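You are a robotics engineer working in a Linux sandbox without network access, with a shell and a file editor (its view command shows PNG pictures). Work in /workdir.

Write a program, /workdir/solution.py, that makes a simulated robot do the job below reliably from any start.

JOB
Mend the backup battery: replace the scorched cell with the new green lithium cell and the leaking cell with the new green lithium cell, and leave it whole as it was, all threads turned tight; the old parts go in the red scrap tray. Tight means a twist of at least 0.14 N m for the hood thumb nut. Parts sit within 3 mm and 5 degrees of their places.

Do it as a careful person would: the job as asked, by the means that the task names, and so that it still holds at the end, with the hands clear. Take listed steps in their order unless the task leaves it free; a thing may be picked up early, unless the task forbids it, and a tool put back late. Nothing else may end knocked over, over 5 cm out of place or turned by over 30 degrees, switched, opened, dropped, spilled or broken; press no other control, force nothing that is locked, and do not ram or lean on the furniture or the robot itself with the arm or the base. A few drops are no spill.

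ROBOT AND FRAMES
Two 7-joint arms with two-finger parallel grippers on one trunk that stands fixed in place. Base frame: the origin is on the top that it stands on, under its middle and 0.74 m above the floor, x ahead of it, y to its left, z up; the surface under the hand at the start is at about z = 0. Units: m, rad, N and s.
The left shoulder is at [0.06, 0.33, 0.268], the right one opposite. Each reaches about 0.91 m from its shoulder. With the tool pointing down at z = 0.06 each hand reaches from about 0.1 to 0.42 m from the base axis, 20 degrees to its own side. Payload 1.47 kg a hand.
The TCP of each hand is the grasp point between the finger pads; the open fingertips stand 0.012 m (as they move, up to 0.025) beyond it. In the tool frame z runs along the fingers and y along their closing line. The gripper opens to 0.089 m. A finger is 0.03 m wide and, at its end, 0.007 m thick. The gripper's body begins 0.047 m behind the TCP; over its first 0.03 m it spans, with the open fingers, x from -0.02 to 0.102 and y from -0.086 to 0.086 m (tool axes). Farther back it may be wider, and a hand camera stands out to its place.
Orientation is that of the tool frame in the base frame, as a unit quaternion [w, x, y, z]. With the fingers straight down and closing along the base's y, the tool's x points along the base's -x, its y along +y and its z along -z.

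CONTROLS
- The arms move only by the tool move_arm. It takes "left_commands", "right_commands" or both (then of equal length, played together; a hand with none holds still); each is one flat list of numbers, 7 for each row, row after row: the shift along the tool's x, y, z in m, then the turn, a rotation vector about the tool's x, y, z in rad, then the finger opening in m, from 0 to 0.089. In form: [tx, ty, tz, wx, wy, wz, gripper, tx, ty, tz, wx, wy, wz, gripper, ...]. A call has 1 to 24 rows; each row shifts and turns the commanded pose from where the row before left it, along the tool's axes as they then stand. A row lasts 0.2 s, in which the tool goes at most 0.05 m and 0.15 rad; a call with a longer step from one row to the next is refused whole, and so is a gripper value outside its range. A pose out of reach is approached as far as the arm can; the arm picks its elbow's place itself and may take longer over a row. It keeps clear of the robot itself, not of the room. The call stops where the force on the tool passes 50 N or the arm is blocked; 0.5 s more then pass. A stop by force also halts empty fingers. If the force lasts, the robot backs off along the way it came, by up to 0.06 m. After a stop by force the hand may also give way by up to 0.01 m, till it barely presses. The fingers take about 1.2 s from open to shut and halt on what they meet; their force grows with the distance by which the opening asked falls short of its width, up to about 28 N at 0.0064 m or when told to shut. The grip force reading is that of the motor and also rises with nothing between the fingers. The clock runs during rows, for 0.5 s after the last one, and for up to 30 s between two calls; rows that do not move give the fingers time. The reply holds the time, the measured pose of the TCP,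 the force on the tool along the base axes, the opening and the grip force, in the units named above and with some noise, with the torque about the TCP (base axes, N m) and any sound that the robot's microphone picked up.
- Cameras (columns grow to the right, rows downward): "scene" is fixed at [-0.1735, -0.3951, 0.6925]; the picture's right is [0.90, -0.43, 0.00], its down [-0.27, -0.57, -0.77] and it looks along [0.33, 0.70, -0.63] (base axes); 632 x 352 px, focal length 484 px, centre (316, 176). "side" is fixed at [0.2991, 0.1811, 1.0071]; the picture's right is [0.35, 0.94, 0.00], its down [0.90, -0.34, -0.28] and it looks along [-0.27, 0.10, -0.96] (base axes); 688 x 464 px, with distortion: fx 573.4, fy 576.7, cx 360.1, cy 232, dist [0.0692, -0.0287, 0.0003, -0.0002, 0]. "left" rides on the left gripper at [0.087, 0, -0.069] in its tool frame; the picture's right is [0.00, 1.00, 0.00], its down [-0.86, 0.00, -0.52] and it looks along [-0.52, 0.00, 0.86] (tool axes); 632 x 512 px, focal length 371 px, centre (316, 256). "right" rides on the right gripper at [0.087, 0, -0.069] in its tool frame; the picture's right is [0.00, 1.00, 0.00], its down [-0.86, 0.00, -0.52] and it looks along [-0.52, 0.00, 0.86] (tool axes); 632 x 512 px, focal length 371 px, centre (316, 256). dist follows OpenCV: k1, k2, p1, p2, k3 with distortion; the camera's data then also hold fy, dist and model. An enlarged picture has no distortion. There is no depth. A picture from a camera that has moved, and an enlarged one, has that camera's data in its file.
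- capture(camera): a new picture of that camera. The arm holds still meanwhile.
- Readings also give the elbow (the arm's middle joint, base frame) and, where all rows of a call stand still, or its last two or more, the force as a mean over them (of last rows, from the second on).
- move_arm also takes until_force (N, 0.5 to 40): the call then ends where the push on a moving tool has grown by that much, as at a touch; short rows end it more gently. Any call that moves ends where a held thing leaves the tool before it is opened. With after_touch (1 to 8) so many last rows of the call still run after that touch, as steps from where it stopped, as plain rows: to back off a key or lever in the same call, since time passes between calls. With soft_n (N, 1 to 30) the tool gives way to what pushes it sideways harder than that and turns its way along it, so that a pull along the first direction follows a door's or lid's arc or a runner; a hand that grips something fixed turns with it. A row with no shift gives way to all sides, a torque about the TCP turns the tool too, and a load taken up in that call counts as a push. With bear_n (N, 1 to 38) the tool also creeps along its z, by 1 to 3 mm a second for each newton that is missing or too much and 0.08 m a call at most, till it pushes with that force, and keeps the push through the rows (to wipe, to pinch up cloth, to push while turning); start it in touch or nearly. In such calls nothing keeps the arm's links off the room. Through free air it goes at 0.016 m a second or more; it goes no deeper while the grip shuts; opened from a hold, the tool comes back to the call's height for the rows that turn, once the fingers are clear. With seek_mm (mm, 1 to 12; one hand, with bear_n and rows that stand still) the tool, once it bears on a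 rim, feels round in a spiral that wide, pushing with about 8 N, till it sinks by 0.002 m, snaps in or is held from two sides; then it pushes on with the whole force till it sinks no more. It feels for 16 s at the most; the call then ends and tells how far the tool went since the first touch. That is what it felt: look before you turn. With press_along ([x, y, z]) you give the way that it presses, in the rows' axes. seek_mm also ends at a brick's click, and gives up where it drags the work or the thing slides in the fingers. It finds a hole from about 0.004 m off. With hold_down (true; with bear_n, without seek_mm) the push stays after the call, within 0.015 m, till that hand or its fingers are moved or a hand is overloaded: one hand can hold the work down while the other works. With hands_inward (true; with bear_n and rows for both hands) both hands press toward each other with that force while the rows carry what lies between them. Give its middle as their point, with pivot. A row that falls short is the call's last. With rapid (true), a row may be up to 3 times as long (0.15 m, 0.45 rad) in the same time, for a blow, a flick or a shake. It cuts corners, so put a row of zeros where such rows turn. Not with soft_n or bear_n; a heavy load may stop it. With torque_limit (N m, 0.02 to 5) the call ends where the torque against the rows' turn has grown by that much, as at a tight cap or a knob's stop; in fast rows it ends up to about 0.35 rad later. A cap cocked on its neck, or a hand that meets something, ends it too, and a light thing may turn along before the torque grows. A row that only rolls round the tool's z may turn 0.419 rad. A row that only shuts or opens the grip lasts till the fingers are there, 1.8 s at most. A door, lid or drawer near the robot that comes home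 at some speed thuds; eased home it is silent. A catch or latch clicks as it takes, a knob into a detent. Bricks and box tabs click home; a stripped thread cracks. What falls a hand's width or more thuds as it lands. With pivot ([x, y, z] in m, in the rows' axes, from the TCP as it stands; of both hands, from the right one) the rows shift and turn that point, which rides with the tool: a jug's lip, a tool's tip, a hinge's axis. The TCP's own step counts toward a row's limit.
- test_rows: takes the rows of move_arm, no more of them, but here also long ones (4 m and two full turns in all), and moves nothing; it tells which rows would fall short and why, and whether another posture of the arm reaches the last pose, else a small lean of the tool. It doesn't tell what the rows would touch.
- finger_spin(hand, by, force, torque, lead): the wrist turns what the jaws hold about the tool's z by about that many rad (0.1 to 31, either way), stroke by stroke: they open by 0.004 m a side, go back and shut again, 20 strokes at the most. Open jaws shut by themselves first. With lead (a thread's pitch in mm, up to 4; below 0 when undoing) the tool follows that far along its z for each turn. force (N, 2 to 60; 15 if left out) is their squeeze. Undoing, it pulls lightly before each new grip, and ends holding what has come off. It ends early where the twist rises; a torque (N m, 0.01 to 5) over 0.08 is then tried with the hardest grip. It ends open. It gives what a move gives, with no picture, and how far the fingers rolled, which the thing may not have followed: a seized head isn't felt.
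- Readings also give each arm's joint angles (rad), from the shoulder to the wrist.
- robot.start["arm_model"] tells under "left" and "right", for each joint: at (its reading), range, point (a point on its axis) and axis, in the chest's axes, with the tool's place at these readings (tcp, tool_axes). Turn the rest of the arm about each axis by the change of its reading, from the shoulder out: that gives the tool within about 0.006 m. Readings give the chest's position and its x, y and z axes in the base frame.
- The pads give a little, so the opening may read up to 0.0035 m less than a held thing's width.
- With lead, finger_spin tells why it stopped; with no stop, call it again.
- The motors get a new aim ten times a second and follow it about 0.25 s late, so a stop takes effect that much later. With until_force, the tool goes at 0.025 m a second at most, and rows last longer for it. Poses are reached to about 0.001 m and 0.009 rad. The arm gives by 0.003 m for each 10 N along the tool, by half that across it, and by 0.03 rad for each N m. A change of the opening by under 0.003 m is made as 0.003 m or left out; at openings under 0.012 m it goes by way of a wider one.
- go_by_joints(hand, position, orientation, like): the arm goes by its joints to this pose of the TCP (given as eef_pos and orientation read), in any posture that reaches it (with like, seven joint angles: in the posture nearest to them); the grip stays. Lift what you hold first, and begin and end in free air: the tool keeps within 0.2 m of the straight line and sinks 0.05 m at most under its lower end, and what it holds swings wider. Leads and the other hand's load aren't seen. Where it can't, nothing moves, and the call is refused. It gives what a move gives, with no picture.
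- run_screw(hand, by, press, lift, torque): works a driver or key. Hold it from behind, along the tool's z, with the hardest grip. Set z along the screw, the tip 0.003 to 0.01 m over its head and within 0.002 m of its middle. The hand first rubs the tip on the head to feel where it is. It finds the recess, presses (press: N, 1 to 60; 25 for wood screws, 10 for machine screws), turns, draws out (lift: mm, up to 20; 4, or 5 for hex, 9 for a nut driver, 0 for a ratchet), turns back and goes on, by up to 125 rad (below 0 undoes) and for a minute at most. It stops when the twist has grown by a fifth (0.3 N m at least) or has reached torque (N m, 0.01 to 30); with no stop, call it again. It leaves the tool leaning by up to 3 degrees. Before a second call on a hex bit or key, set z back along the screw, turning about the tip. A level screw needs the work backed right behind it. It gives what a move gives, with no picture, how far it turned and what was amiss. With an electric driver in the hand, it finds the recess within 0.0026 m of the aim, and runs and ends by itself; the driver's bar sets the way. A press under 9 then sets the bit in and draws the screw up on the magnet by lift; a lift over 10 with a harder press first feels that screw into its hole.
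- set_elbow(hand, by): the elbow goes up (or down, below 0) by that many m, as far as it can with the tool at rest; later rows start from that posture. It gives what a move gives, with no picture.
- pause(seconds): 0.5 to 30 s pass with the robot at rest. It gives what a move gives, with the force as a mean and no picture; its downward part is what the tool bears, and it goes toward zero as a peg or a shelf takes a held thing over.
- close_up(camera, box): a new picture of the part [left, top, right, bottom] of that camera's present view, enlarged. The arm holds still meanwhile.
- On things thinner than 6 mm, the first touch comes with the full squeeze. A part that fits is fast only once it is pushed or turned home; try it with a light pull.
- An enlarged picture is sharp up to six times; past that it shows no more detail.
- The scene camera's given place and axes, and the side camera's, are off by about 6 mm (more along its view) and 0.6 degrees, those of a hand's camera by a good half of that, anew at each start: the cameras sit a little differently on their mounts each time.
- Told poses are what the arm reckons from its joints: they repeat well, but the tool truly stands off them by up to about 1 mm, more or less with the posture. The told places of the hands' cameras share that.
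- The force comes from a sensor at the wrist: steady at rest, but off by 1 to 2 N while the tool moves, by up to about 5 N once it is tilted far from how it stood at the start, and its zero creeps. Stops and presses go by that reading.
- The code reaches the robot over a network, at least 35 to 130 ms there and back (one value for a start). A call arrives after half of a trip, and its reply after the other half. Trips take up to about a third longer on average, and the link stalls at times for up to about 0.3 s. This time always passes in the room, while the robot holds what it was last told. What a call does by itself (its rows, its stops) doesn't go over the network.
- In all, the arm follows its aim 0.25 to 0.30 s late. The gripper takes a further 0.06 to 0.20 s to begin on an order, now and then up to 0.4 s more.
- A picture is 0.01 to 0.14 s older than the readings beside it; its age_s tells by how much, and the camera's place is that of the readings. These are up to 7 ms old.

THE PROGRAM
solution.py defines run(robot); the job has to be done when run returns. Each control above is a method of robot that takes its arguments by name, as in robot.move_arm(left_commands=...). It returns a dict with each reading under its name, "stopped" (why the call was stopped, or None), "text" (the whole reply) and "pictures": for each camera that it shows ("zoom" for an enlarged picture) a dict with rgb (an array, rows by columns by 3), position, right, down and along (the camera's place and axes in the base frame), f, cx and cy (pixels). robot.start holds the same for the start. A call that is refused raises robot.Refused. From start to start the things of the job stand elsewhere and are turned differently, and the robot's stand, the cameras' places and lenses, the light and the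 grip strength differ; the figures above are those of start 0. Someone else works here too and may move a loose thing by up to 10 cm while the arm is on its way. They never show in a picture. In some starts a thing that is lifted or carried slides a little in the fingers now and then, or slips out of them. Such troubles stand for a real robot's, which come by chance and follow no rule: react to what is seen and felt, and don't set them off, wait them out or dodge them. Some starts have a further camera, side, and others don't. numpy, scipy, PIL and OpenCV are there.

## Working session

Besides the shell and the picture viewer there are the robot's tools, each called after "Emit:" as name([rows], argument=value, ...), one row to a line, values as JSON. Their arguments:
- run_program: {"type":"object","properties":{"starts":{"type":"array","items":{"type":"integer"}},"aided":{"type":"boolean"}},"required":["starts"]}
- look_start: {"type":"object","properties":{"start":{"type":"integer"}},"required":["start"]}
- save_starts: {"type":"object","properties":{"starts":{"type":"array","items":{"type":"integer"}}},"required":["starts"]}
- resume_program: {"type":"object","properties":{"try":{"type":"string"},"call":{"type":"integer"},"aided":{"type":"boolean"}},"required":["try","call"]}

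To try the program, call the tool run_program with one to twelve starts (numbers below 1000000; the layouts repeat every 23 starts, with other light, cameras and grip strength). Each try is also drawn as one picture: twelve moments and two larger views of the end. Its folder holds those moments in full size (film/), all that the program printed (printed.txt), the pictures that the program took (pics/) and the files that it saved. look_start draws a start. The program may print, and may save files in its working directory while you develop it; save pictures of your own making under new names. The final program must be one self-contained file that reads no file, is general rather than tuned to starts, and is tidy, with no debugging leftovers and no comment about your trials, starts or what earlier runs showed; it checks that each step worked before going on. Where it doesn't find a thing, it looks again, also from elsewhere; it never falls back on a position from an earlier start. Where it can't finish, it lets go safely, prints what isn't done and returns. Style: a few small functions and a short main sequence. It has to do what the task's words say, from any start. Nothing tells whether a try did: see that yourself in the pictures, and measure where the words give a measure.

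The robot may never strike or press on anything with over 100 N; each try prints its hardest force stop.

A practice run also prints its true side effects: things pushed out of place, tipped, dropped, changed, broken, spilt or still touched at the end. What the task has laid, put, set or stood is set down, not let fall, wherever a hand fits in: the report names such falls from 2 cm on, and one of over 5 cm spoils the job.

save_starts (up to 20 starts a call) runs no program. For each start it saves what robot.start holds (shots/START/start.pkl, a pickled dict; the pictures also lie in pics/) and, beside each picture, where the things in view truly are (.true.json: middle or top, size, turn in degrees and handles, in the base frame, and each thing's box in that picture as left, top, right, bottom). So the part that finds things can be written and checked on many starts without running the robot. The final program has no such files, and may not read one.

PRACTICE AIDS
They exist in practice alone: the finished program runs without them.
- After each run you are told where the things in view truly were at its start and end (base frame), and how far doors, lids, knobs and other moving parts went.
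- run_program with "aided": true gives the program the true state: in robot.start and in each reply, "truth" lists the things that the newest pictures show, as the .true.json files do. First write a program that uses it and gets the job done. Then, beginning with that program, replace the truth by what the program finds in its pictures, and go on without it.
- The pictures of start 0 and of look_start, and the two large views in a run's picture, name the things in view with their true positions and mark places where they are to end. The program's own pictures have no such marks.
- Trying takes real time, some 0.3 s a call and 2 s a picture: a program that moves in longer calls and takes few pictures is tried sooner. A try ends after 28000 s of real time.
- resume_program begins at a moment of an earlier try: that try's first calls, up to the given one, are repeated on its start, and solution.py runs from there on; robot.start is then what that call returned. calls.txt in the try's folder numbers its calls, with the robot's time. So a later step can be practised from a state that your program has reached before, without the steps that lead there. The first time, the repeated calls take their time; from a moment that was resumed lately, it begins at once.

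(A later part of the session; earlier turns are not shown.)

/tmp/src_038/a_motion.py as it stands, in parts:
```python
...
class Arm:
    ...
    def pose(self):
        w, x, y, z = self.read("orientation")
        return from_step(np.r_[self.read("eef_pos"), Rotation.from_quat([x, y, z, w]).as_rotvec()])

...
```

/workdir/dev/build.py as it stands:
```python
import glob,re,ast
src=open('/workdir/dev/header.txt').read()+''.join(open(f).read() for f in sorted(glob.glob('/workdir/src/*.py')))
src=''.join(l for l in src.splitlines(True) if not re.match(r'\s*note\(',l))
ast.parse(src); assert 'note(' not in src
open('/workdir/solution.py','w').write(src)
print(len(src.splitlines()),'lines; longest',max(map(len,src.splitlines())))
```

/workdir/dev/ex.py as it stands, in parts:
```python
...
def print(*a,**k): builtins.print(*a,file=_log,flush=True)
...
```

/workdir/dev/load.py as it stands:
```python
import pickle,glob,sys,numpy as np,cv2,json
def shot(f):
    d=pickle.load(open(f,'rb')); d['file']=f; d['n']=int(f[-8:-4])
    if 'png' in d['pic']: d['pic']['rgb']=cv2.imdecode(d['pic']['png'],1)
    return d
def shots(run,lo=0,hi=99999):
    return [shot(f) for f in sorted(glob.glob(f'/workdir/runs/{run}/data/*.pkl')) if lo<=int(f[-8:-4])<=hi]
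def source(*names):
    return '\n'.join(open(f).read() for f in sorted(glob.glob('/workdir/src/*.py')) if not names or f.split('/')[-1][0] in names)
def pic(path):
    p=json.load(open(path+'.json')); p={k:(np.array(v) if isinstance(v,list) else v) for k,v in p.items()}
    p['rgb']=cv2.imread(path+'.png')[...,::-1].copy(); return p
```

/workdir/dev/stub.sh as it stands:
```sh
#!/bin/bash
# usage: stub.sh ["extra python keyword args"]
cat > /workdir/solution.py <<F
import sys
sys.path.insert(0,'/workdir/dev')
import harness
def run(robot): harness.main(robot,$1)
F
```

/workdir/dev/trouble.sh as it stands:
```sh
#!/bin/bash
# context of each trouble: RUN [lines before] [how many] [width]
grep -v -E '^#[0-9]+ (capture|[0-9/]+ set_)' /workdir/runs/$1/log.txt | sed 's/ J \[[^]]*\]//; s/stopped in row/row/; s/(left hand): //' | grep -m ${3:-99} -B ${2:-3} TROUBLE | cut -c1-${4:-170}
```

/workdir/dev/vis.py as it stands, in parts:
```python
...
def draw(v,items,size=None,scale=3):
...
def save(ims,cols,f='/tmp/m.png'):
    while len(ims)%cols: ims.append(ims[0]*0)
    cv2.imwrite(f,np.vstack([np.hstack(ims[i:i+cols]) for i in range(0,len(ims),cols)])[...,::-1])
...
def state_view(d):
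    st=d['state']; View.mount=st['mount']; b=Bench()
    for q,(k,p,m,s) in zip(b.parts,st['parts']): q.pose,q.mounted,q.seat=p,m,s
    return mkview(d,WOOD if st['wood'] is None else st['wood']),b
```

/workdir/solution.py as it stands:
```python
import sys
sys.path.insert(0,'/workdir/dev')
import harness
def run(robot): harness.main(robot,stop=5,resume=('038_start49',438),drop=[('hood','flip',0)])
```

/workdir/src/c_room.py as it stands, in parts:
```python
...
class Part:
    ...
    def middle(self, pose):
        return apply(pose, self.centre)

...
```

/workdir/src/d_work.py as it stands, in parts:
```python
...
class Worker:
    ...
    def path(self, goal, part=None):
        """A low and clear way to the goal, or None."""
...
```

Emit:
resume_program(try="038_start49", call=438, aided=true)

```text
start 49: the program ran to its end; ended at 926 s after 151 calls; force stops 0; side effects: none; picture: runs/042_start49/film.png
truly, at the start (base frame, m): backup battery base middle [0.317, 0.258, 0.054], turned -94.0 degrees; green lithium cell middle [0.321, 0.303, 0.043], turned -94.0 degrees; green lithium cell middle [0.186, 0.469, 0.039], turned -100.0 degrees; green lithium cell middle [0.316, 0.243, 0.043], turned -94.0 degrees; green lithium cell middle [0.234, 0.374, 0.033], turned -132.0 degrees; red contact board middle [0.317, 0.258, 0.083], turned -94.0 degrees; grey battery hood middle [0.317, 0.258, 0.082], turned -94.0 degrees; hood thumb nut middle [0.323, 0.332, 0.1], turned -94.0 degrees; hood thumb nut middle [0.312, 0.184, 0.1], turned -94.0 degrees; scorched cell middle [0.319, 0.273, 0.043], turned -94.0 degrees; leaking cell middle [0.314, 0.213, 0.043], turned -94.0 degrees; red scrap tray top [0.247, 0.013, 0.004],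 turned 128.0 degrees; battery leaflet middle [0.48, 0.21, 0.133], turned -89.0 degrees; blue cloth middle [0.43, 0.525, 0.022], its own corners [[0.35, 0.564, 0.009], [0.375, 0.535, 0.001], [0.477, 0.426, 0.001], [0.423, 0.607, 0.006]], 21% lying open; red scrap tray middle [0.247, 0.013, 0.014], turned -52.0 degrees; teal t-shirt middle [0.479, -0.183, 0.035], its own corners (two of the hem, then the upper outer ends) [[0.56, -0.187, 0.002], [0.484, -0.206, 0.001], [0.463, -0.084, 0.001], [0.54, -0.256, 0.003]], the middle of its top edge [0.387, -0.13, 0.002], 17% lying open
truly, at the end (base frame, m): backup battery base middle [0.319, 0.26, 0.054], turned -93.0 degrees; green lithium cell middle [0.321, 0.304, 0.043], turned -93.0 degrees; green lithium cell middle [0.186, 0.469, 0.039], turned -100.0 degrees; green lithium cell middle [0.318, 0.245, 0.043], turned -93.0 degrees; green lithium cell middle [0.234, 0.374, 0.033], turned -132.0 degrees; red contact board middle [0.319, 0.26, 0.083], turned -93.0 degrees; grey battery hood middle [0.129, 0.138, 0.012], turned -112.0 degrees; hood thumb nut middle [0.296, 0.424, 0.007], turned 76.0 degrees; hood thumb nut middle [0.212, 0.135, 0.007], turned 60.0 degrees; scorched cell middle [0.32, 0.275, 0.043], turned -93.0 degrees; leaking cell middle [0.316, 0.215, 0.043], turned -93.0 degrees; red scrap tray top [0.247, 0.013, 0.004], turned 128.0 degrees; red scrap tray middle [0.247, 0.013, 0.014], turned -52.0 degrees; six pole terminal middle [0.188, 0.302, 0.011], turned -92.0 degrees; purple gel jar middle [0.048, -0.098, 0.023], turned -11.0 degrees; new cell holder middle [0.181, 0.445, 0.01], turned -100.0 degrees
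take off hood: injected flip
```

```bash
cd /workdir && sed -n '/INJECT/,$p' runs/042_start49/log.txt | grep -E "^#[0-9]+ [0-9/]+ (move r|go_b)|grip|confirm hood|TROUBLE|tumbled" | sed 's/ J \[[^]]*\]//' | cut -c1-130 | head -40; dev/stub.sh "stop=6,resume=('038_start35',394),drop=[('board','flip',0)]"
```

```text
   grip hood 0.529 0.715 [0.61 -0.69 6.44]
#464 694/25 move r 15 {'until_force': 10} p [0.299, 0.1834, 0.3073] F [0.5, 0.5, 0.2] Tz 0.07 w 0.0888 
#465 696/26 move r 1  p [0.2995, 0.1831, 0.3073] F [0.5, 0.1, 0.4] Tz 0.06 w 0.0521 
#468 706/30 move r 24  p [0.2995, 0.1835, 0.3078] F [0.3, 0.4, 0.3] Tz 0.06 w 0.0521 
#471 713/33 move r 1  p [0.2997, 0.1834, 0.3074] F [0.5, 0.6, 0.1] Tz 0.08 w 0.0888 
#472 714/33 move r 2  p [0.2993, 0.103, 0.3079] F [0.3, 0.7, 0.6] Tz 0.07 w 0.0888 
#473 718/35 go_b r 0 {'position': [0.3198, -0.4204, 0.3598]} p [0.3193, -0.4205, 0.3598] F [0.4, 0.3, 0.1] Tz 0.0 w 0.0888 
   grip hood 0.682 0.682 [-0.0090 -0.1015 0.0972]
   grip hood 0.719 0.719 [-0.5573 -0.6039 0.4172]
confirm hood 0.744 [-0.1641 0.6593 0.0935] [0.2229 0.5677 0.0001] 0.266
TROUBLE injected flip 
   tumbled? 0.572 [-0.00 -0.03 -1.00] -2.321
   tumbled? 0.572 [-0.00 -0.03 -1.00] -2.321
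   tumbled? 0.537 [0.00 0.03 1.00] -2.582
   tumbled? 0.537 [0.00 0.04 1.00] -3.199
confirm hood 0.545 [-0.0656 -0.0185 -0.0136] [0.2229 0.5675 -0.0015] 0.317
   tumbled? 0.654 [-0.00 -0.03 -1.00] -1.236
   tumbled? 0.683 [0.00 -0.01 -1.00] -0.914
   tumbled? 0.540 [0.00 0.03 1.00] -1.651
   tumbled? 0.570 [-0.00 0.01 1.00] -0.821
confirm hood 0.649 [-0.25 -0.35 1.29] [0.2226 0.5671 -0.0002] 0.162
   grip hood 0.506 0.570 [0.61 -0.53 2.50]
#561 869/101 move r 15 {'until_force': 10} p [0.3008, 0.1835, 0.3053] F [0.3, 0.1, 0.3] Tz 0.06 w 0.0888 
#562 871/102 move r 1  p [0.3006, 0.1831, 0.3051] F [-0.1, -0.3, 0.3] Tz 0.07 w 0.0524 
#565 881/106 move r 24  p [0.3007, 0.1835, 0.305] F [0.3, 0.2, 0.2] Tz 0.05 w 0.0521 
#568 889/109 move r 1  p [0.3007, 0.1834, 0.3052] F [0.4, 0.3, 0.1] Tz 0.07 w 0.0888 
#569 890/109 move r 2  p [0.3007, 0.1037, 0.3053] F [0.6, 0.2, 0.2] Tz 0.1 w 0.0888 
#570 893/111 go_b r 0 {'position': [0.3193, -0.4205, 0.3598]} p [0.3193, -0.4204, 0.3598] F [0.5, 0.6, -0.3] Tz 0.0 w 0.0888 
   grip hood 0.556 0.615 [0.70 -0.67 -3.62]
   grip hood 0.696 0.696 [-0.43 0.73 1.30]
confirm hood 0.806 [-0.76 1.19 0.50] [0.1285 0.1373 0.0235] 67.622
```

Emit:
resume_program(try="038_start35", call=394, aided=true)

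```text
start 35: the program ran to its end; ended at 893 s after 146 calls; force stops 0; side effects: none; picture: runs/043_start35/film.png
truly, at the start (base frame, m): backup battery base middle [0.272, 0.179, 0.054], turned -110.0 degrees; green lithium cell middle [0.287, 0.221, 0.043], turned -110.0 degrees; green lithium cell middle [0.158, 0.46, 0.039], turned 12.0 degrees; green lithium cell middle [0.266, 0.165, 0.043], turned -110.0 degrees; green lithium cell middle [0.237, 0.467, 0.033], turned -37.0 degrees; red contact board middle [0.272, 0.179, 0.083], turned -110.0 degrees; grey battery hood middle [0.272, 0.179, 0.082], turned -110.0 degrees; hood thumb nut middle [0.297, 0.248, 0.1], turned -110.0 degrees; hood thumb nut middle [0.246, 0.11, 0.1], turned -110.0 degrees; scorched cell middle [0.277, 0.193, 0.043], turned -110.0 degrees; leaking cell middle [0.256, 0.137, 0.043], turned -110.0 degrees; red scrap tray top [0.224, -0.002, 0.004], turned 82.0 degrees; battery leaflet middle [0.51, 0.18, 0.133], turned -90.0 degrees; teal t-shirt middle [0.479, -0.183, 0.035], its own corners (two of the hem, then the upper outer ends) [[0.56, -0.188, 0.002], [0.484, -0.206, 0.001], [0.463, -0.085, 0.001], [0.54, -0.256, 0.003]], the middle of its top edge [0.387, -0.131, 0.002], 17% lying open; blue cloth middle [0.431, 0.525, 0.022], its own corners [[0.35, 0.564, 0.009], [0.375, 0.534, 0.001], [0.477, 0.426, 0.001], [0.423, 0.607, 0.006]], 21% lying open; red scrap tray middle [0.224, -0.002, 0.014], turned -98.0 degrees
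truly, at the end (base frame, m): backup battery base middle [0.271, 0.179, 0.054], turned -110.0 degrees; green lithium cell middle [0.287, 0.221, 0.043], turned -110.0 degrees; green lithium cell middle [0.158, 0.46, 0.039], turned 12.0 degrees; green lithium cell middle [0.266, 0.165, 0.043], turned -110.0 degrees; green lithium cell middle [0.237, 0.467, 0.033], turned -37.0 degrees; red contact board middle [0.306, 0.399, 0.008], turned 22.0 degrees; grey battery hood middle [0.128, 0.136, 0.012], turned -110.0 degrees; hood thumb nut middle [0.308, 0.339, 0.007], turned 117.0 degrees; hood thumb nut middle [0.332, 0.077, 0.007], turned 113.0 degrees; scorched cell middle [0.276, 0.193, 0.043], turned -110.0 degrees; leaking cell middle [0.256, 0.137, 0.043], turned -110.0 degrees; red scrap tray top [0.224, -0.002, 0.004], turned 82.0 degrees; new cell holder middle [0.175, 0.425, 0.01], turned -102.0 degrees; six pole terminal middle [0.188, 0.302, 0.011], turned -92.0 degrees; blue cloth middle [0.431, 0.525, 0.022], its own corners [[0.35, 0.564, 0.009], [0.375, 0.534, 0.001], [0.477, 0.426, 0.001], [0.423, 0.607, 0.006]], 21% lying open; battery leaflet middle [0.51, 0.18, 0.133], turned -90.0 degrees
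take off board: injected flip
```

```bash
cd /workdir && dev/stub.sh && python3 dev/build.py >/dev/null 2>&1; cp solution.py /tmp/built_044.py; dev/stub.sh
```

```text
(no output)
```

Emit:
run_program(starts=[120,121,130,131,132,133,134,137], aided=true)

```text
start 120: the program ran to its end; ended at 1350 s after 1315 calls; force stops 0; side effects: none; picture: runs/044_start120/film.png
truly, at the start (base frame, m): backup battery base middle [0.145, 0.067, 0.054], turned -86.0 degrees; green lithium cell middle [0.271, 0.304, 0.009], turned -97.0 degrees; green lithium cell middle [0.221, 0.272, 0.033], turned 22.0 degrees; grey battery hood middle [0.145, 0.067, 0.082], turned -86.0 degrees; hood thumb nut middle [0.14, 0.141, 0.1], turned -86.0 degrees; hood thumb nut middle [0.15, -0.006, 0.1], turned -86.0 degrees; red scrap tray top [0.16, -0.132, 0.004], turned 101.0 degrees; battery leaflet middle [0.415, 0.077, 0.133], turned -99.0 degrees; blue cloth middle [0.431, 0.425, 0.022], its own corners [[0.35, 0.464, 0.009], [0.375, 0.434, 0.001], [0.477, 0.326, 0.001], [0.423, 0.507, 0.006]], 21% lying open; new cell holder middle [0.198, 0.361, 0.01], turned -87.0 degrees; teal t-shirt middle [0.479, -0.283, 0.035], its own corners (two of the hem, then the upper outer ends) [[0.56, -0.288, 0.002], [0.484, -0.306, 0.001], [0.463, -0.185, 0.001], [0.54, -0.356, 0.003]], the middle of its top edge [0.387, -0.231, 0.002], 17% lying open
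truly, at the end (base frame, m): backup battery base middle [0.137, 0.065, 0.054], turned -83.0 degrees; green lithium cell middle [0.142, 0.02, 0.043], turned 157.0 degrees; green lithium cell middle [0.135, 0.08, 0.043], turned -37.0 degrees; red contact board middle [0.137, 0.064, 0.083], turned -83.0 degrees; grey battery hood middle [0.137, 0.064, 0.082], turned -83.0 degrees; hood thumb nut middle [0.128, 0.138, 0.1], turned 83.0 degrees; hood thumb nut middle [0.146, -0.009, 0.1], turned 42.0 degrees; scorched cell middle [0.155, -0.111, 0.037], turned -74.0 degrees; leaking cell middle [0.161, -0.15, 0.037], turned -90.0 degrees; red scrap tray top [0.16, -0.132, 0.004], turned 101.0 degrees; six pole terminal middle [0.188, 0.202, 0.011], turned -92.0 degrees; folded teal t-shirt middle [0.293, -0.511, 0.031], turned -89.0 degrees; folded teal t-shirt middle [0.301, -0.506, 0.01], turned -91.0 degrees; relay box middle [0.228, -0.298, 0.013], turned -90.0 degrees; teal t-shirt middle [0.479, -0.283, 0.035], its own corners (two of the hem, then the upper outer ends) [[0.56, -0.288, 0.002], [0.484, -0.306, 0.001], [0.463, -0.185, 0.001], [0.54, -0.356, 0.003]], the middle of its top edge [0.387, -0.231, 0.002], 17% lying open; new cell holder middle [0.198, 0.361, 0.01], turned -87.0 degrees
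scrap old cell: it found no way there; nothing moved
The battery is mended.

start 121: the program ran to its end; ended at 1303 s after 992 calls; force stops 0; side effects: none; picture: runs/044_start121/film.png
truly, at the start (base frame, m): backup battery base middle [0.259, 0.248, 0.054], turned -92.0 degrees; green lithium cell middle [0.261, 0.293, 0.043], turned -92.0 degrees; green lithium cell middle [0.119, 0.514, 0.009], turned 68.0 degrees; green lithium cell middle [0.259, 0.233, 0.043], turned -92.0 degrees; green lithium cell middle [0.227, 0.385, 0.033], turned -119.0 degrees; red contact board middle [0.259, 0.248, 0.083], turned -92.0 degrees; grey battery hood middle [0.259, 0.248, 0.082], turned -92.0 degrees; hood thumb nut middle [0.262, 0.322, 0.1], turned -92.0 degrees; hood thumb nut middle [0.257, 0.174, 0.1], turned -92.0 degrees; scorched cell middle [0.26, 0.263, 0.043], turned -92.0 degrees; leaking cell middle [0.258, 0.203, 0.043], turned -92.0 degrees; red scrap tray top [0.25, 0.061, 0.004], turned -102.0 degrees; blue cloth middle [0.431, 0.525, 0.022], its own corners [[0.35, 0.564, 0.009], [0.375, 0.534, 0.001], [0.477, 0.426, 0.001], [0.423, 0.607, 0.006]], 21% lying open; battery leaflet middle [0.482, 0.199, 0.133], turned -96.0 degrees; new cell holder middle [0.169, 0.439, 0.01], turned -107.0 degrees; six pole terminal middle [0.188, 0.302, 0.011], turned -92.0 degrees
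truly, at the end (base frame, m): backup battery base middle [0.259, 0.248, 0.054], turned -93.0 degrees; green lithium cell middle [0.261, 0.293, 0.043], turned -93.0 degrees; green lithium cell middle [0.26, 0.263, 0.043], turned -48.0 degrees; green lithium cell middle [0.258, 0.233, 0.043], turned -93.0 degrees; green lithium cell middle [0.257, 0.203, 0.043], turned 132.0 degrees; red contact board middle [0.259, 0.248, 0.083], turned -93.0 degrees; grey battery hood middle [0.259, 0.248, 0.082], turned -93.0 degrees; hood thumb nut middle [0.262, 0.322, 0.1], turned 66.0 degrees; hood thumb nut middle [0.255, 0.174, 0.1], turned 17.0 degrees; scorched cell middle [0.226, 0.065, 0.037], turned -90.0 degrees; leaking cell middle [0.247, 0.04, 0.037], turned -60.0 degrees; red scrap tray top [0.25, 0.061, 0.004], turned -102.0 degrees; six pole terminal middle [0.188, 0.302, 0.011], turned -92.0 degrees; folded teal t-shirt middle [0.293, -0.411, 0.031], turned -89.0 degrees; folded teal t-shirt middle [0.301, -0.406, 0.01], turned -91.0 degrees; new cell holder middle [0.169, 0.439, 0.01], turned -107.0 degrees
The battery is mended.

start 130: the program ran to its end; ended at 1847 s after 1492 calls; force stops 0; side effects: none; picture: runs/044_start130/film.png
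truly, at the start (base frame, m): backup battery base middle [0.281, 0.09, 0.054], turned -72.0 degrees; green lithium cell middle [0.267, 0.133, 0.043], turned -72.0 degrees; green lithium cell middle [0.15, 0.251, 0.009], turned -79.0 degrees; green lithium cell middle [0.286, 0.076, 0.043], turned -72.0 degrees; green lithium cell middle [0.25, 0.392, 0.009], turned 165.0 degrees; grey battery hood middle [0.281, 0.09, 0.082], turned -72.0 degrees; hood thumb nut middle [0.258, 0.161, 0.1], turned -72.0 degrees; hood thumb nut middle [0.304, 0.02, 0.1], turned -72.0 degrees; scorched cell middle [0.276, 0.105, 0.043], turned -72.0 degrees; leaking cell middle [0.295, 0.047, 0.043], turned -72.0 degrees; red scrap tray top [0.236, -0.091, 0.004], turned 87.0 degrees; battery leaflet middle [0.478, 0.089, 0.133], turned -95.0 degrees; blue cloth middle [0.43, 0.425, 0.022], its own corners [[0.35, 0.465, 0.009], [0.375, 0.435, 0.001], [0.477, 0.326, 0.001], [0.423, 0.507, 0.006]], 21% lying open; new cell holder middle [0.216, 0.309, 0.01], turned -96.0 degrees; teal t-shirt middle [0.479, -0.283, 0.035], its own corners (two of the hem, then the upper outer ends) [[0.56, -0.287, 0.002], [0.484, -0.306, 0.001], [0.463, -0.184, 0.001], [0.54, -0.356, 0.003]], the middle of its top edge [0.387, -0.23, 0.002], 17% lying open; red scrap tray middle [0.236, -0.091, 0.014], turned -93.0 degrees
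truly, at the end (base frame, m): backup battery base middle [0.281, 0.09, 0.054], turned -73.0 degrees; green lithium cell middle [0.268, 0.133, 0.043], turned -73.0 degrees; green lithium cell middle [0.295, 0.047, 0.043], turned 138.0 degrees; green lithium cell middle [0.286, 0.076, 0.043], turned -73.0 degrees; green lithium cell middle [0.277, 0.104, 0.043], turned 24.0 degrees; red contact board middle [0.281, 0.09, 0.083], turned -72.0 degrees; grey battery hood middle [0.282, 0.09, 0.082], turned -73.0 degrees; hood thumb nut middle [0.259, 0.161, 0.1], turned 76.0 degrees; hood thumb nut middle [0.303, 0.02, 0.1], turned -161.0 degrees; scorched cell middle [0.237, -0.071, 0.037], turned -90.0 degrees; leaking cell middle [0.261, -0.092, 0.037], turned -60.0 degrees; red scrap tray top [0.236, -0.091, 0.004], turned 87.0 degrees; six pole terminal middle [0.188, 0.202, 0.011], turned -92.0 degrees; folded teal t-shirt middle [0.293, -0.511, 0.031], turned -89.0 degrees; new cell holder middle [0.216, 0.309, 0.01], turned -96.0 degrees; folded teal t-shirt middle [0.302, -0.506, 0.01], turned -91.0 degrees
stand up spares: the new cell is not where it should be
The battery is mended.

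start 131: the program ran to its end; ended at 1374 s after 1158 calls; force stops 0; side effects: none; picture: runs/044_start131/film.png
truly, at the start (base frame, m): backup battery base middle [0.301, 0.161, 0.054], turned -86.0 degrees; green lithium cell middle [0.298, 0.206, 0.043], turned -86.0 degrees; green lithium cell middle [0.171, 0.361, 0.039], turned -110.0 degrees; green lithium cell middle [0.302, 0.146, 0.043], turned -86.0 degrees; green lithium cell middle [0.243, 0.435, 0.009], turned 116.0 degrees; red contact board middle [0.301, 0.161, 0.083], turned -86.0 degrees; grey battery hood middle [0.301, 0.161, 0.082], turned -86.0 degrees; hood thumb nut middle [0.296, 0.235, 0.1], turned -86.0 degrees; hood thumb nut middle [0.305, 0.087, 0.1], turned -86.0 degrees; scorched cell middle [0.3, 0.176, 0.043], turned -86.0 degrees; leaking cell middle [0.304, 0.116, 0.043], turned -86.0 degrees; red scrap tray top [0.161, 0.002, 0.004], turned 7.0 degrees; battery leaflet middle [0.521, 0.102, 0.133], turned -89.0 degrees; blue cloth middle [0.43, 0.475, 0.022], its own corners [[0.35, 0.515, 0.009], [0.375, 0.485, 0.001], [0.477, 0.376, 0.001], [0.423, 0.557, 0.006]], 21% lying open; red scrap tray middle [0.161, 0.002, 0.014], turned -173.0 degrees; new cell holder middle [0.181, 0.402, 0.01], turned -64.0 degrees
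truly, at the end (base frame, m): backup battery base middle [0.301, 0.161, 0.054], turned -87.0 degrees; green lithium cell middle [0.298, 0.206, 0.043], turned -87.0 degrees; green lithium cell middle [0.3, 0.176, 0.043], turned 141.0 degrees; green lithium cell middle [0.302, 0.146, 0.043], turned -87.0 degrees; green lithium cell middle [0.303, 0.116, 0.043], turned -95.0 degrees; red contact board middle [0.301, 0.161, 0.083], turned -87.0 degrees; grey battery hood middle [0.301, 0.161, 0.082], turned -87.0 degrees; hood thumb nut middle [0.296, 0.235, 0.1], turned 35.0 degrees; hood thumb nut middle [0.305, 0.087, 0.1], turned 27.0 degrees; scorched cell middle [0.159, 0.027, 0.037], turned -90.0 degrees; leaking cell middle [0.179, 0.004, 0.037], turned -60.0 degrees; red scrap tray top [0.161, 0.002, 0.004], turned 7.0 degrees; folded teal t-shirt middle [0.293, -0.461, 0.031], turned -89.0 degrees; six pole terminal middle [0.188, 0.252, 0.011], turned -92.0 degrees; folded teal t-shirt middle [0.301, -0.456, 0.01], turned -91.0 degrees; new cell holder middle [0.181, 0.402, 0.01], turned -64.0 degrees
mount hood: the hood is not where it should be
mount nut: the nut has slid in the fingers
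The battery is mended.

start 132: the program ran to its end; ended at 1243 s after 880 calls; force stops 0; side effects: none; picture: runs/044_start132/film.png
truly, at the start (base frame, m): backup battery base middle [0.288, 0.159, 0.054], turned -91.0 degrees; green lithium cell middle [0.289, 0.204, 0.043], turned -91.0 degrees; green lithium cell middle [0.192, 0.228, 0.009], turned 118.0 degrees; green lithium cell middle [0.288, 0.144, 0.043], turned -91.0 degrees; green lithium cell middle [0.241, 0.288, 0.009], turned 16.0 degrees; red contact board middle [0.288, 0.159, 0.083], turned -91.0 degrees; grey battery hood middle [0.288, 0.159, 0.082], turned -91.0 degrees; hood thumb nut middle [0.289, 0.233, 0.1], turned -91.0 degrees; hood thumb nut middle [0.287, 0.085, 0.1], turned -91.0 degrees; scorched cell middle [0.288, 0.174, 0.043], turned -91.0 degrees; leaking cell middle [0.287, 0.114, 0.043], turned -91.0 degrees; red scrap tray top [0.135, -0.041, 0.004], turned -176.0 degrees; battery leaflet middle [0.438, 0.059, 0.133], turned -90.0 degrees; blue cloth middle [0.43, 0.425, 0.022], its own corners [[0.35, 0.465, 0.009], [0.375, 0.435, 0.001], [0.477, 0.326, 0.001], [0.423, 0.507, 0.006]], 21% lying open; six pole terminal middle [0.192, 0.194, 0.011], turned -95.0 degrees; new cell holder middle [0.209, 0.365, 0.01], turned -74.0 degrees
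truly, at the end (base frame, m): backup battery base middle [0.289, 0.159, 0.054], turned -91.0 degrees; green lithium cell middle [0.29, 0.203, 0.043], turned -90.0 degrees; green lithium cell middle [0.203, 0.079, 0.033], turned -172.0 degrees; green lithium cell middle [0.289, 0.143, 0.043], turned -91.0 degrees; green lithium cell middle [0.296, 0.401, 0.033], turned -2.0 degrees; red contact board middle [0.324, 0.251, 0.019], turned -91.0 degrees; grey battery hood middle [0.138, 0.111, 0.012], turned -158.0 degrees; hood thumb nut middle [0.331, 0.341, 0.007], turned -142.0 degrees; hood thumb nut middle [0.248, 0.005, 0.007], turned 69.0 degrees; scorched cell middle [0.289, 0.173, 0.043], turned -91.0 degrees; leaking cell middle [0.289, 0.114, 0.043], turned -91.0 degrees; red scrap tray top [0.135, -0.041, 0.004], turned -176.0 degrees; folded teal t-shirt middle [0.293, -0.511, 0.031], turned -89.0 degrees; folded teal t-shirt middle [0.302, -0.506, 0.01], turned -91.0 degrees; battery leaflet middle [0.439, 0.058, 0.133], turned -90.0 degrees; red scrap tray middle [0.135, -0.041, 0.014], turned 4.0 degrees
stand up spares: the new cell is not between the fingers
take off board: the board has left the fingers
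take off board: the fingers missed the board
take off board: the board is out of reach
take off board: the board is out of reach
take off board: the board is out of reach
take off board: the board is out of reach
take off board: the board is out of reach
take off board: the board is out of reach
Not done: 'take off board' and the steps after it.

start 133: the program ran to its end; ended at 1546 s after 1839 calls; force stops 0; side effects: none; picture: runs/044_start133/film.png
truly, at the start (base frame, m): backup battery base middle [0.111, 0.163, 0.054], turned -114.0 degrees; green lithium cell middle [0.111, 0.462, 0.009], turned 85.0 degrees; green lithium cell middle [0.236, 0.473, 0.033], turned 112.0 degrees; grey battery hood middle [0.111, 0.163, 0.082], turned -114.0 degrees; hood thumb nut middle [0.141, 0.231, 0.1], turned -114.0 degrees; hood thumb nut middle [0.081, 0.095, 0.1], turned -114.0 degrees; red scrap tray top [0.203, -0.029, 0.004], turned 87.0 degrees; blue cloth middle [0.43, 0.525, 0.022], its own corners [[0.35, 0.565, 0.009], [0.375, 0.535, 0.001], [0.477, 0.426, 0.001], [0.423, 0.607, 0.006]], 21% lying open; battery leaflet middle [0.464, 0.165, 0.133], turned -94.0 degrees; teal t-shirt middle [0.479, -0.183, 0.035], its own corners (two of the hem, then the upper outer ends) [[0.56, -0.187, 0.002], [0.484, -0.206, 0.001], [0.463, -0.084, 0.001], [0.54, -0.256, 0.003]], the middle of its top edge [0.387, -0.13, 0.002], 17% lying open; new cell holder middle [0.183, 0.42, 0.01], turned -95.0 degrees; six pole terminal middle [0.188, 0.302, 0.011], turned -92.0 degrees; red scrap tray middle [0.203, -0.029, 0.014], turned -93.0 degrees; relay box middle [0.228, -0.198, 0.013], turned -90.0 degrees
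truly, at the end (base frame, m): backup battery base middle [0.11, 0.162, 0.054], turned -113.0 degrees; green lithium cell middle [0.092, 0.121, 0.043], turned -97.0 degrees; green lithium cell middle [0.116, 0.176, 0.043], turned 141.0 degrees; grey battery hood middle [0.111, 0.162, 0.082], turned -114.0 degrees; hood thumb nut middle [0.14, 0.23, 0.1], turned 48.0 degrees; hood thumb nut middle [0.081, 0.094, 0.1], turned 15.0 degrees; scorched cell middle [0.204, -0.008, 0.037], turned 90.0 degrees; leaking cell middle [0.227, -0.03, 0.037], turned -60.0 degrees; red scrap tray top [0.203, -0.029, 0.004], turned 87.0 degrees; folded teal t-shirt middle [0.293, -0.411, 0.031], turned -89.0 degrees; folded teal t-shirt middle [0.301, -0.406, 0.01], turned -91.0 degrees; six pole terminal middle [0.188, 0.302, 0.011], turned -92.0 degrees; red scrap tray middle [0.203, -0.029, 0.014], turned -93.0 degrees; purple gel jar middle [0.048, -0.098, 0.023], turned -11.0 degrees; relay box middle [0.228, -0.198, 0.013], turned -90.0 degrees; new cell holder middle [0.183, 0.42, 0.01], turned -95.0 degrees
mount hood: the arm stopped: stopped in row 4 (left hand): the force on the tool changed by as much as was asked
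mount hood: the hood is out of reach
The battery is mended.

start 134: the program ran to its end; ended at 1249 s after 1082 calls; force stops 0; side effects: none; picture: runs/044_start134/film.png
truly, at the start (base frame, m): backup battery base middle [0.253, 0.174, 0.054], turned -130.0 degrees; green lithium cell middle [0.282, 0.208, 0.043], turned -130.0 degrees; green lithium cell middle [0.154, 0.515, 0.009], turned 9.0 degrees; green lithium cell middle [0.243, 0.163, 0.043], turned -130.0 degrees; green lithium cell middle [0.206, 0.369, 0.033], turned -16.0 degrees; red contact board middle [0.253, 0.174, 0.083], turned -130.0 degrees; grey battery hood middle [0.253, 0.174, 0.082], turned -130.0 degrees; hood thumb nut middle [0.301, 0.231, 0.1], turned -130.0 degrees; hood thumb nut middle [0.205, 0.118, 0.1], turned -130.0 degrees; scorched cell middle [0.263, 0.186, 0.043], turned -130.0 degrees; leaking cell middle [0.224, 0.14, 0.043], turned -130.0 degrees; red scrap tray top [0.166, -0.03, 0.004], turned 102.0 degrees; battery leaflet middle [0.471, 0.156, 0.133], turned -90.0 degrees; blue cloth middle [0.431, 0.525, 0.022], its own corners [[0.35, 0.564, 0.009], [0.375, 0.534, 0.001], [0.477, 0.426, 0.001], [0.423, 0.607, 0.006]], 21% lying open; new cell holder middle [0.188, 0.432, 0.01], turned -90.0 degrees; teal t-shirt middle [0.479, -0.183, 0.035], its own corners (two of the hem, then the upper outer ends) [[0.56, -0.188, 0.002], [0.484, -0.206, 0.001], [0.463, -0.085, 0.001], [0.54, -0.256, 0.003]], the middle of its top edge [0.387, -0.131, 0.002], 17% lying open
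truly, at the end (base frame, m): backup battery base middle [0.253, 0.176, 0.054], turned -131.0 degrees; green lithium cell middle [0.283, 0.209, 0.043], turned -131.0 degrees; green lithium cell middle [0.223, 0.141, 0.043], turned 139.0 degrees; green lithium cell middle [0.243, 0.164, 0.043], turned -131.0 degrees; green lithium cell middle [0.263, 0.186, 0.043], turned 25.0 degrees; red contact board middle [0.254, 0.175, 0.083], turned -131.0 degrees; grey battery hood middle [0.254, 0.175, 0.082], turned -131.0 degrees; hood thumb nut middle [0.302, 0.231, 0.1], turned 17.0 degrees; hood thumb nut middle [0.204, 0.12, 0.1], turned 37.0 degrees; scorched cell middle [0.162, -0.011, 0.037], turned 90.0 degrees; leaking cell middle [0.169, -0.049, 0.037], turned -90.0 degrees; red scrap tray top [0.166, -0.03, 0.004], turned 102.0 degrees; folded teal t-shirt middle [0.293, -0.411, 0.031], turned -89.0 degrees; folded teal t-shirt middle [0.301, -0.406, 0.01], turned -91.0 degrees; six pole terminal middle [0.188, 0.302, 0.011], turned -92.0 degrees; red scrap tray middle [0.166, -0.03, 0.014], turned -78.0 degrees
The battery is mended.

start 137: the program ran to its end; ended at 1230 s after 939 calls; force stops 0; side effects: none; picture: runs/044_start137/film.png
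truly, at the start (base frame, m): backup battery base middle [0.278, 0.083, 0.054], turned -82.0 degrees; green lithium cell middle [0.272, 0.128, 0.043], turned -82.0 degrees; green lithium cell middle [0.13, 0.259, 0.009], turned -84.0 degrees; green lithium cell middle [0.28, 0.069, 0.043], turned -82.0 degrees; green lithium cell middle [0.261, 0.347, 0.009], turned -91.0 degrees; red contact board middle [0.278, 0.083, 0.083], turned -82.0 degrees; grey battery hood middle [0.278, 0.083, 0.082], turned -82.0 degrees; hood thumb nut middle [0.268, 0.157, 0.1], turned -82.0 degrees; hood thumb nut middle [0.288, 0.01, 0.1], turned -82.0 degrees; scorched cell middle [0.276, 0.098, 0.043], turned -82.0 degrees; leaking cell middle [0.284, 0.039, 0.043], turned -82.0 degrees; red scrap tray top [0.135, -0.054, 0.004], turned -16.0 degrees; battery leaflet middle [0.448, 0.048, 0.133], turned -90.0 degrees; blue cloth middle [0.43, 0.425, 0.022], its own corners [[0.35, 0.465, 0.009], [0.375, 0.435, 0.001], [0.477, 0.326, 0.001], [0.423, 0.507, 0.006]], 21% lying open; new cell holder middle [0.198, 0.304, 0.01], turned -91.0 degrees; six pole terminal middle [0.188, 0.202, 0.011], turned -92.0 degrees
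truly, at the end (base frame, m): backup battery base middle [0.278, 0.084, 0.054], turned -82.0 degrees; green lithium cell middle [0.272, 0.128, 0.043], turned -82.0 degrees; green lithium cell middle [0.115, 0.28, 0.009], turned -41.0 degrees; green lithium cell middle [0.28, 0.069, 0.043], turned -82.0 degrees; green lithium cell middle [0.276, 0.098, 0.043], turned 38.0 degrees; red contact board middle [0.248, 0.472, 0.008], turned 30.0 degrees; grey battery hood middle [0.116, 0.124, 0.012], turned 8.0 degrees; hood thumb nut middle [0.285, 0.244, 0.007], turned -163.0 degrees; hood thumb nut middle [0.164, 0.063, 0.007], turned 148.0 degrees; scorched cell middle [0.141, -0.03, 0.037], turned -90.0 degrees; leaking cell middle [0.153, -0.057, 0.037], turned -60.0 degrees; red scrap tray top [0.135, -0.054, 0.004], turned -16.0 degrees; folded teal t-shirt middle [0.293, -0.511, 0.031], turned -89.0 degrees; battery leaflet middle [0.448, 0.048, 0.133], turned -90.0 degrees; folded teal t-shirt middle [0.302, -0.506, 0.01], turned -91.0 degrees; red scrap tray middle [0.135, -0.054, 0.014], turned 164.0 degrees
stand up spares: the new cell has left the fingers
next spare: no new cell is within reach
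next spare: no new cell is within reach
next spare: no new cell is within reach
next spare: no new cell is within reach
next spare: no new cell is within reach
next spare: no new cell is within reach
next spare: no new cell is within reach
next spare: no new cell is within reach
Not done: 'next spare' and the steps after it.
```

```bash
cd /workdir; dev/trouble.sh 044_start132 9 3 140 | sed -n '11,$p' | grep -v "confirm \(battery\|tray\|holder\|nut\|hood\|new\)"; echo; sed -n '/===== take off board 1/,/===== take off board 3/p' runs/044_start132/log.txt | grep -E "find|tumbled|confirm board|=====" | cut -c1-140; echo; dev/trouble.sh 044_start137 8 1 150;  sed -n '/===== stand up spares 1/,/===== take off nut/p' runs/044_start137/log.txt | grep -v -E '^#[0-9]+ ([0-9/]+ (move|set_)|capture)' | grep -v "confirm \(battery\|tray\|holder\|nut\|hood\)" | cut -c1-150 | head -24
```

```text
--
#557 746/640 move l 4 {'until_force': 4} p [0.2896, 0.1577, 0.105] F [0.3, 0.0, -0.3] Tz -0.01 w 0.038 
#558 748/641 move l 2  p [0.2897, 0.1576, 0.1053] F [0.3, 0.3, -0.6] Tz -0.01 w 0.038 
   arrived [0.39 -0.03 -0.08 -0.02 -2.83 0.45]
   between 0.678
#560 749/642 move l 1  p [0.2897, 0.1576, 0.1053] F [0.2, 0.2, -0.2] Tz -0.03 w 0.0221 
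#561 752/643 move l 5 {'until_force': 12} p [0.2894, 0.1578, 0.1483] F [0.3, 0.2, -1.0] Tz -0.01 w 0.0221 
#562 752/644 move l 2  p [0.2892, 0.1579, 0.1479] F [0.4, 0.3, -0.7] Tz -0.02 w 0.0221 
   grip board 0.648 0.648 [-0.1435 -0.4955 0.4310]
#566 755/647 move l 15  p [0.2683, 0.2904, 0.1494] F [0.4, 0.1, -0.2] Tz 0.0 w 0.0 STOP row 7 the held thing left the tool; the comman
TROUBLE the board has left the fingers 
--
#632 877/724 move r 1  p [0.3011, 0.1859, 0.3155] F [-0.6, -1.9, 0.7] Tz -0.05 w 0.0376 
#633 878/724 move l 1  p [0.3005, 0.3086, 0.3362] F [-0.1, 0.1, -0.6] Tz -0.01 w 0.0545 
#634 882/725 move l 8 {'until_force': 12} p [0.2995, 0.3086, 0.4065] F [-0.1, 0.3, -0.5] Tz -0.02 w 0.0545 
#635 887/728 move r 24  p [0.3007, 0.1862, 0.3154] F [-0.4, -1.9, 0.7] Tz 0.06 w 0.0376 
#636 891/729 move l 2 {'until_force': 5} p [0.3003, 0.271, 0.3428] F [0.0, 0.1, -0.4] Tz -0.02 w 0.0545 
#637 892/730 move l 1  p [0.2998, 0.271, 0.343] F [-2.6, -0.2, 0.1] Tz -0.1 w 0.0317 
#638 894/731 move r 1  p [0.3009, 0.1864, 0.3154] F [-0.7, -1.7, 0.9] Tz 0.01 w 0.0888 
#639 895/731 move r 2  p [0.3001, 0.1065, 0.3153] F [-0.3, -1.4, 0.8] Tz 0.07 w 0.0888 
#640 899/733 go_b r 0 {'position': [0.31948, -0.42015999999999987, 0.35984]} p [0.3192, -0.4205, 0.3597] F [-1.0, -0.4, 1.1] Tz 0.0 w 0.0888
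TROUBLE the fingers missed the board 

===== take off board 1 @566
   tumbled? 0.472 [0.00 0.00 1.00] -0.148
   tumbled? 0.477 [0.02 -0.01 1.00] -0.148
find board (233 237 9 up-1.0: 0.52) (236 237 19 up1.0: 0.40) (236 237 17 up1.0: 0.38) (234 243 33 up1.0: 0.33) (235 266 18 up1.0: 0.33) (233
   tumbled? 0.589 [-0.30 0.00 -0.96] -0.559
   tumbled? 0.599 [-0.40 0.00 -0.91] -0.671
   tumbled? 0.488 [0.30 -0.01 0.96] 8.981
   tumbled? 0.501 [0.43 -0.01 0.91] 6.668
confirm board 0.589 [0.0782 0.1692 0.1549] [0.2344 0.2369 0.0148] -90.932
   tumbled? 0.593 [-0.30 -0.02 -0.96] -0.350
   tumbled? 0.597 [-0.41 -0.02 -0.91] -0.438
   tumbled? 0.558 [0.30 0.01 0.95] 9.653
   tumbled? 0.580 [0.46 -0.00 0.89] 6.570
confirm board 0.593 [0.45 0.47 2.05] [0.2348 0.2373 0.0169] -90.622
===== take off board 2 @640
   tumbled? 0.117 [0.00 -0.00 1.00] 315.595
   tumbled? 0.118 [0.01 0.00 1.00] 315.110
   tumbled? 0.123 [-0.00 0.00 -1.00] 307.147
   tumbled? 0.127 [0.05 -0.02 -1.00] 305.455
confirm board 0.117 [-9.62 2.12 2.19] [0.2913 0.2723 0.3177] 85.730
   tumbled? 0.474 [0.00 0.00 1.00] 0.007
   tumbled? 0.481 [0.03 -0.01 1.00] -0.334
find board (325 251 18 up1.0: 0.53) (325 251 17 up1.0: 0.53) (325 251 17 up1.0: 0.53) (325 258 23 up1.0: 0.35) (325 271 14 up1.0: 0.34) (324
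   tumbled? 0.618 [0.12 -0.04 0.99] 5.369
   tumbled? 0.618 [0.12 -0.04 0.99] 5.369
   tumbled? 0.457 [-0.12 0.04 -0.99] -6.935
   tumbled? 0.458 [-0.14 0.04 -0.99] -7.309
confirm board 0.618 [0.0101 0.0003 -0.0670] [0.3247 0.2513 0.0119] 88.863
===== take off board 3 @679

   arrived [-0.02 -0.15 0.54 -0.73 2.02 -2.13]
   between 0.309
#126 182/267 move l 1  p [0.1574, 0.2621, 0.0308] F [0.4, 0.3, 0.0] Tz 0.04 w 0.0177 
#127 183/268 move l 2 {'until_force': 12} p [0.1572, 0.2618, 0.0428] F [-0.1, 0.3, -0.7] Tz 0.04 w 0.0177 
   grip new cell 0.245 0.305 [16.33 0.80 11.65]
   SLID
   (4 tests failed; last: left hand would fall short: row 2, 3, 4, 5, 6, 7, 8, 9, 10 (row 2: the arm would meet the robot's body; short by 0.006 m and
#136 187/275 move l 10  p [0.1749, 0.3155, 0.078] F [0.3, 0.4, -0.1] Tz 0.05 w 0.0 STOP row 5 the held thing left the tool; the comman
TROUBLE the new cell has left the fingers 
===== stand up spares 1 @136
confirm new cell 0.523 [-0.80 1.30 0.12] [0.2959 0.3514 0.0650] -67.807
find new cell (114 281 10 up0.0: 0.30) (119 287 8 up0.0: 0.29) (122 291 11 up0.0: 0.24) (125 290 14 up0.0: 0.22) (124 285 15 up0.0: 0.21) (115 297 9 u
   tumbled? 0.491 [-0.66 -0.75 0.00] 0.517
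   tumbled? 0.493 [-0.66 -0.75 -0.00] 0.407
polarity 0.375 0.287
confirm new cell 0.491 [0.0000 0.0000 0.0000] [0.0927 0.2563 0.0097] -131.145
   (2 tests failed; last: left hand would fall short: row 12 (row 12: the arm would meet the robot's body; short by 0.294 m and 0.0 rad; no clear post
   (2 tests failed; last: left hand would fall short: row 12 (row 12: the arm would meet the robot's body; short by 0.294 m and 0.0 rad; no clear post
   (8 tests failed; last: left hand would fall short: row 10 (row 10: the arm would meet the robot's body; short by 0.288 m and 0.0 rad; no clear post
   (2 tests failed; last: left hand would fall short: row 12 (row 12: the arm would meet the robot's body; short by 0.294 m and 0.0 rad; no clear post
rss 294 cpu 86
===== take off nut 0 @206
```

```bash
cd /workdir && dev/trouble.sh 044_start120 3 1 170; grep -E "confirm battery|=====" runs/044_start120/log.txt | awk '{ if ($1=="=====") t=$2" "$3" "$4; else print t,$(NF-3),$(NF-2),$NF}' | uniq -w 14 | cut -c1-70; dev/trouble.sh 044_start133 5 2 170
```

```text
#718 661/627 move l 6  p [0.145, 0.0826, 0.3404] F [-0.1, 0.0, -0.3] Tz -0.01 w 0.0185 
#719 665/629 move l 16  p [0.2496, 0.4497, 0.3803] F [0.0, 0.2, -0.3] Tz -0.01 w 0.0185 
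#720 go_by_joints REFUSED it found no way there; nothing moved
TROUBLE it found no way there; nothing moved Traceback (most recent call last):
survey 0 @1 [0.1435 0.0652 -86.277
take off nut [0.1453 0.0669 94.416
take off hood [0.1457 0.0676 94.256
take off board [0.1456 0.0676 94.353
find bad cells [0.1456 0.0676 94.246
scrap old cell [0.1454 0.0677 94.180
mount new cell [0.1454 0.0680 94.289
scrap old cell [0.1453 0.0682 94.339
mount new cell [0.1452 0.0682 94.234
mount board 0 [0.1450 0.0680 94.304
mount hood 0 [0.1456 0.0671 94.119
mount nut 0 [0.1467 0.0667 93.557
tighten nut 0 [0.1370 0.0635 97.834
mount nut 0 [0.1365 0.0638 97.984
tighten nut 0 [0.1365 0.0637 98.032
#1309 923/820 move l 4  p [0.0769, 0.1274, 0.0685] F [-0.4, 0.7, 0.1] Tz 0.02 w 0.068 
confirm hood 0.524 [0.0104 -0.0227 0.1570] [0.0686 0.1230 0.0235] 112.257
#1313 924/821 move l 1  p [0.0779, 0.1273, 0.0683] F [-0.3, 0.4, 0.1] Tz 0.03 w 0.068 
#1315 925/822 move l 2  p [0.068, 0.1235, 0.0682] F [-0.2, 0.4, 0.2] Tz 0.02 w 0.068 
#1316 927/822 move l 4 {'until_force': 4} p [0.0691, 0.1221, 0.0419] F [0.5, 0.7, 2.0] Tz 0.02 w 0.068 STOP row 4 the force on the tool changed by as much
TROUBLE the arm stopped: row 4 the force on the tool changed by as much as was asked 
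--
   tumbled? 0.532 [0.00 0.00 1.00] 0.952
   tumbled? 0.533 [-0.00 -0.00 1.00] 0.788
   tumbled? 0.579 [0.00 0.00 -1.00] 1.067
   tumbled? 0.583 [0.01 -0.00 -1.00] 0.902
confirm hood 0.579 [-4.28 9.65 -23.07] [0.0474 0.1377 0.0011] -67.664
TROUBLE the hood is out of reach 
```

```bash
cd /workdir/dev && sed -n '/===== take off board 1/,/===== take off board 2/p' ../runs/044_start132/log.txt | grep -E -A12 "between" | sed 's/ J \[[^]]*\]//' | cut -c1-130 | head -16; cat > /tmp/t11.py <<'E'
import sys; sys.path.insert(0,'/workdir/dev')
from vis import *
S=shots('044_start132',600,660)
ims=[]
for d in S:
    if d['n']<632 and d['n']>612:
        v,b=state_view(d); c=b.board
        ims.append(cv2.resize(draw(v,[(c.marks,c.pose)],None,2),None,fx=0.4,fy=0.4,interpolation=cv2.INTER_AREA)); print(d['n'],[(t['centre']) for t in d['truth'] if 'board' in t['name']],c.middle(c.pose).round(4),c.pose[:3,2].round(2))
save(ims[-2:],2)
E
python3 /tmp/t11.py
```

```text
   between 0.487
#623 845/709 move l 1  p [0.24, 0.2763, 0.0365] F [0.2, 0.4, -0.1] Tz -0.01 w 0.0376 
#624 846/710 move l 2 {'until_force': 12} p [0.241, 0.2764, 0.0481] F [0.2, 0.3, -0.8] Tz -0.01 w 0.0376 
#626 849/712 move l 11  p [0.3006, 0.3088, 0.3362] F [0.1, 0.2, -0.9] Tz -0.02 w 0.0376 
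#627 850/712 move l 1  p [0.3005, 0.3086, 0.3362] F [0.0, 0.1, -0.7] Tz -0.02 w 0.0376 
#628 capture
   grip board 0.526 0.529 [-0.99 -0.25 2.41]
#631 875/722 move r 15 {'until_force': 10} p [0.3003, 0.1867, 0.3156] F [-0.5, -1.7, 0.8] Tz 0.04 w 0.0888 
#632 877/724 move r 1  p [0.3011, 0.1859, 0.3155] F [-0.6, -1.9, 0.7] Tz -0.05 w 0.0376 
#633 878/724 move l 1  p [0.3005, 0.3086, 0.3362] F [-0.1, 0.1, -0.6] Tz -0.01 w 0.0545 
#634 882/725 move l 8 {'until_force': 12} p [0.2995, 0.3086, 0.4065] F [-0.1, 0.3, -0.5] Tz -0.02 w 0.0545 
#635 887/728 move r 24  p [0.3007, 0.1862, 0.3154] F [-0.4, -1.9, 0.7] Tz 0.06 w 0.0376 
#636 891/729 move l 2 {'until_force': 5} p [0.3003, 0.271, 0.3428] F [0.0, 0.1, -0.4] Tz -0.02 w 0.0545 
615 [[0.231, 0.237, 0.01]] [0.2326 0.2369 0.0091] [-0.3   0.   -0.96]
622 [[0.231, 0.237, 0.01]] [0.2331 0.2372 0.0111] [-0.3  -0.02 -0.96]
628 [[0.299, 0.27, 0.307]] [0.3005 0.2702 0.309 ] [-0. -0. -1.]
```

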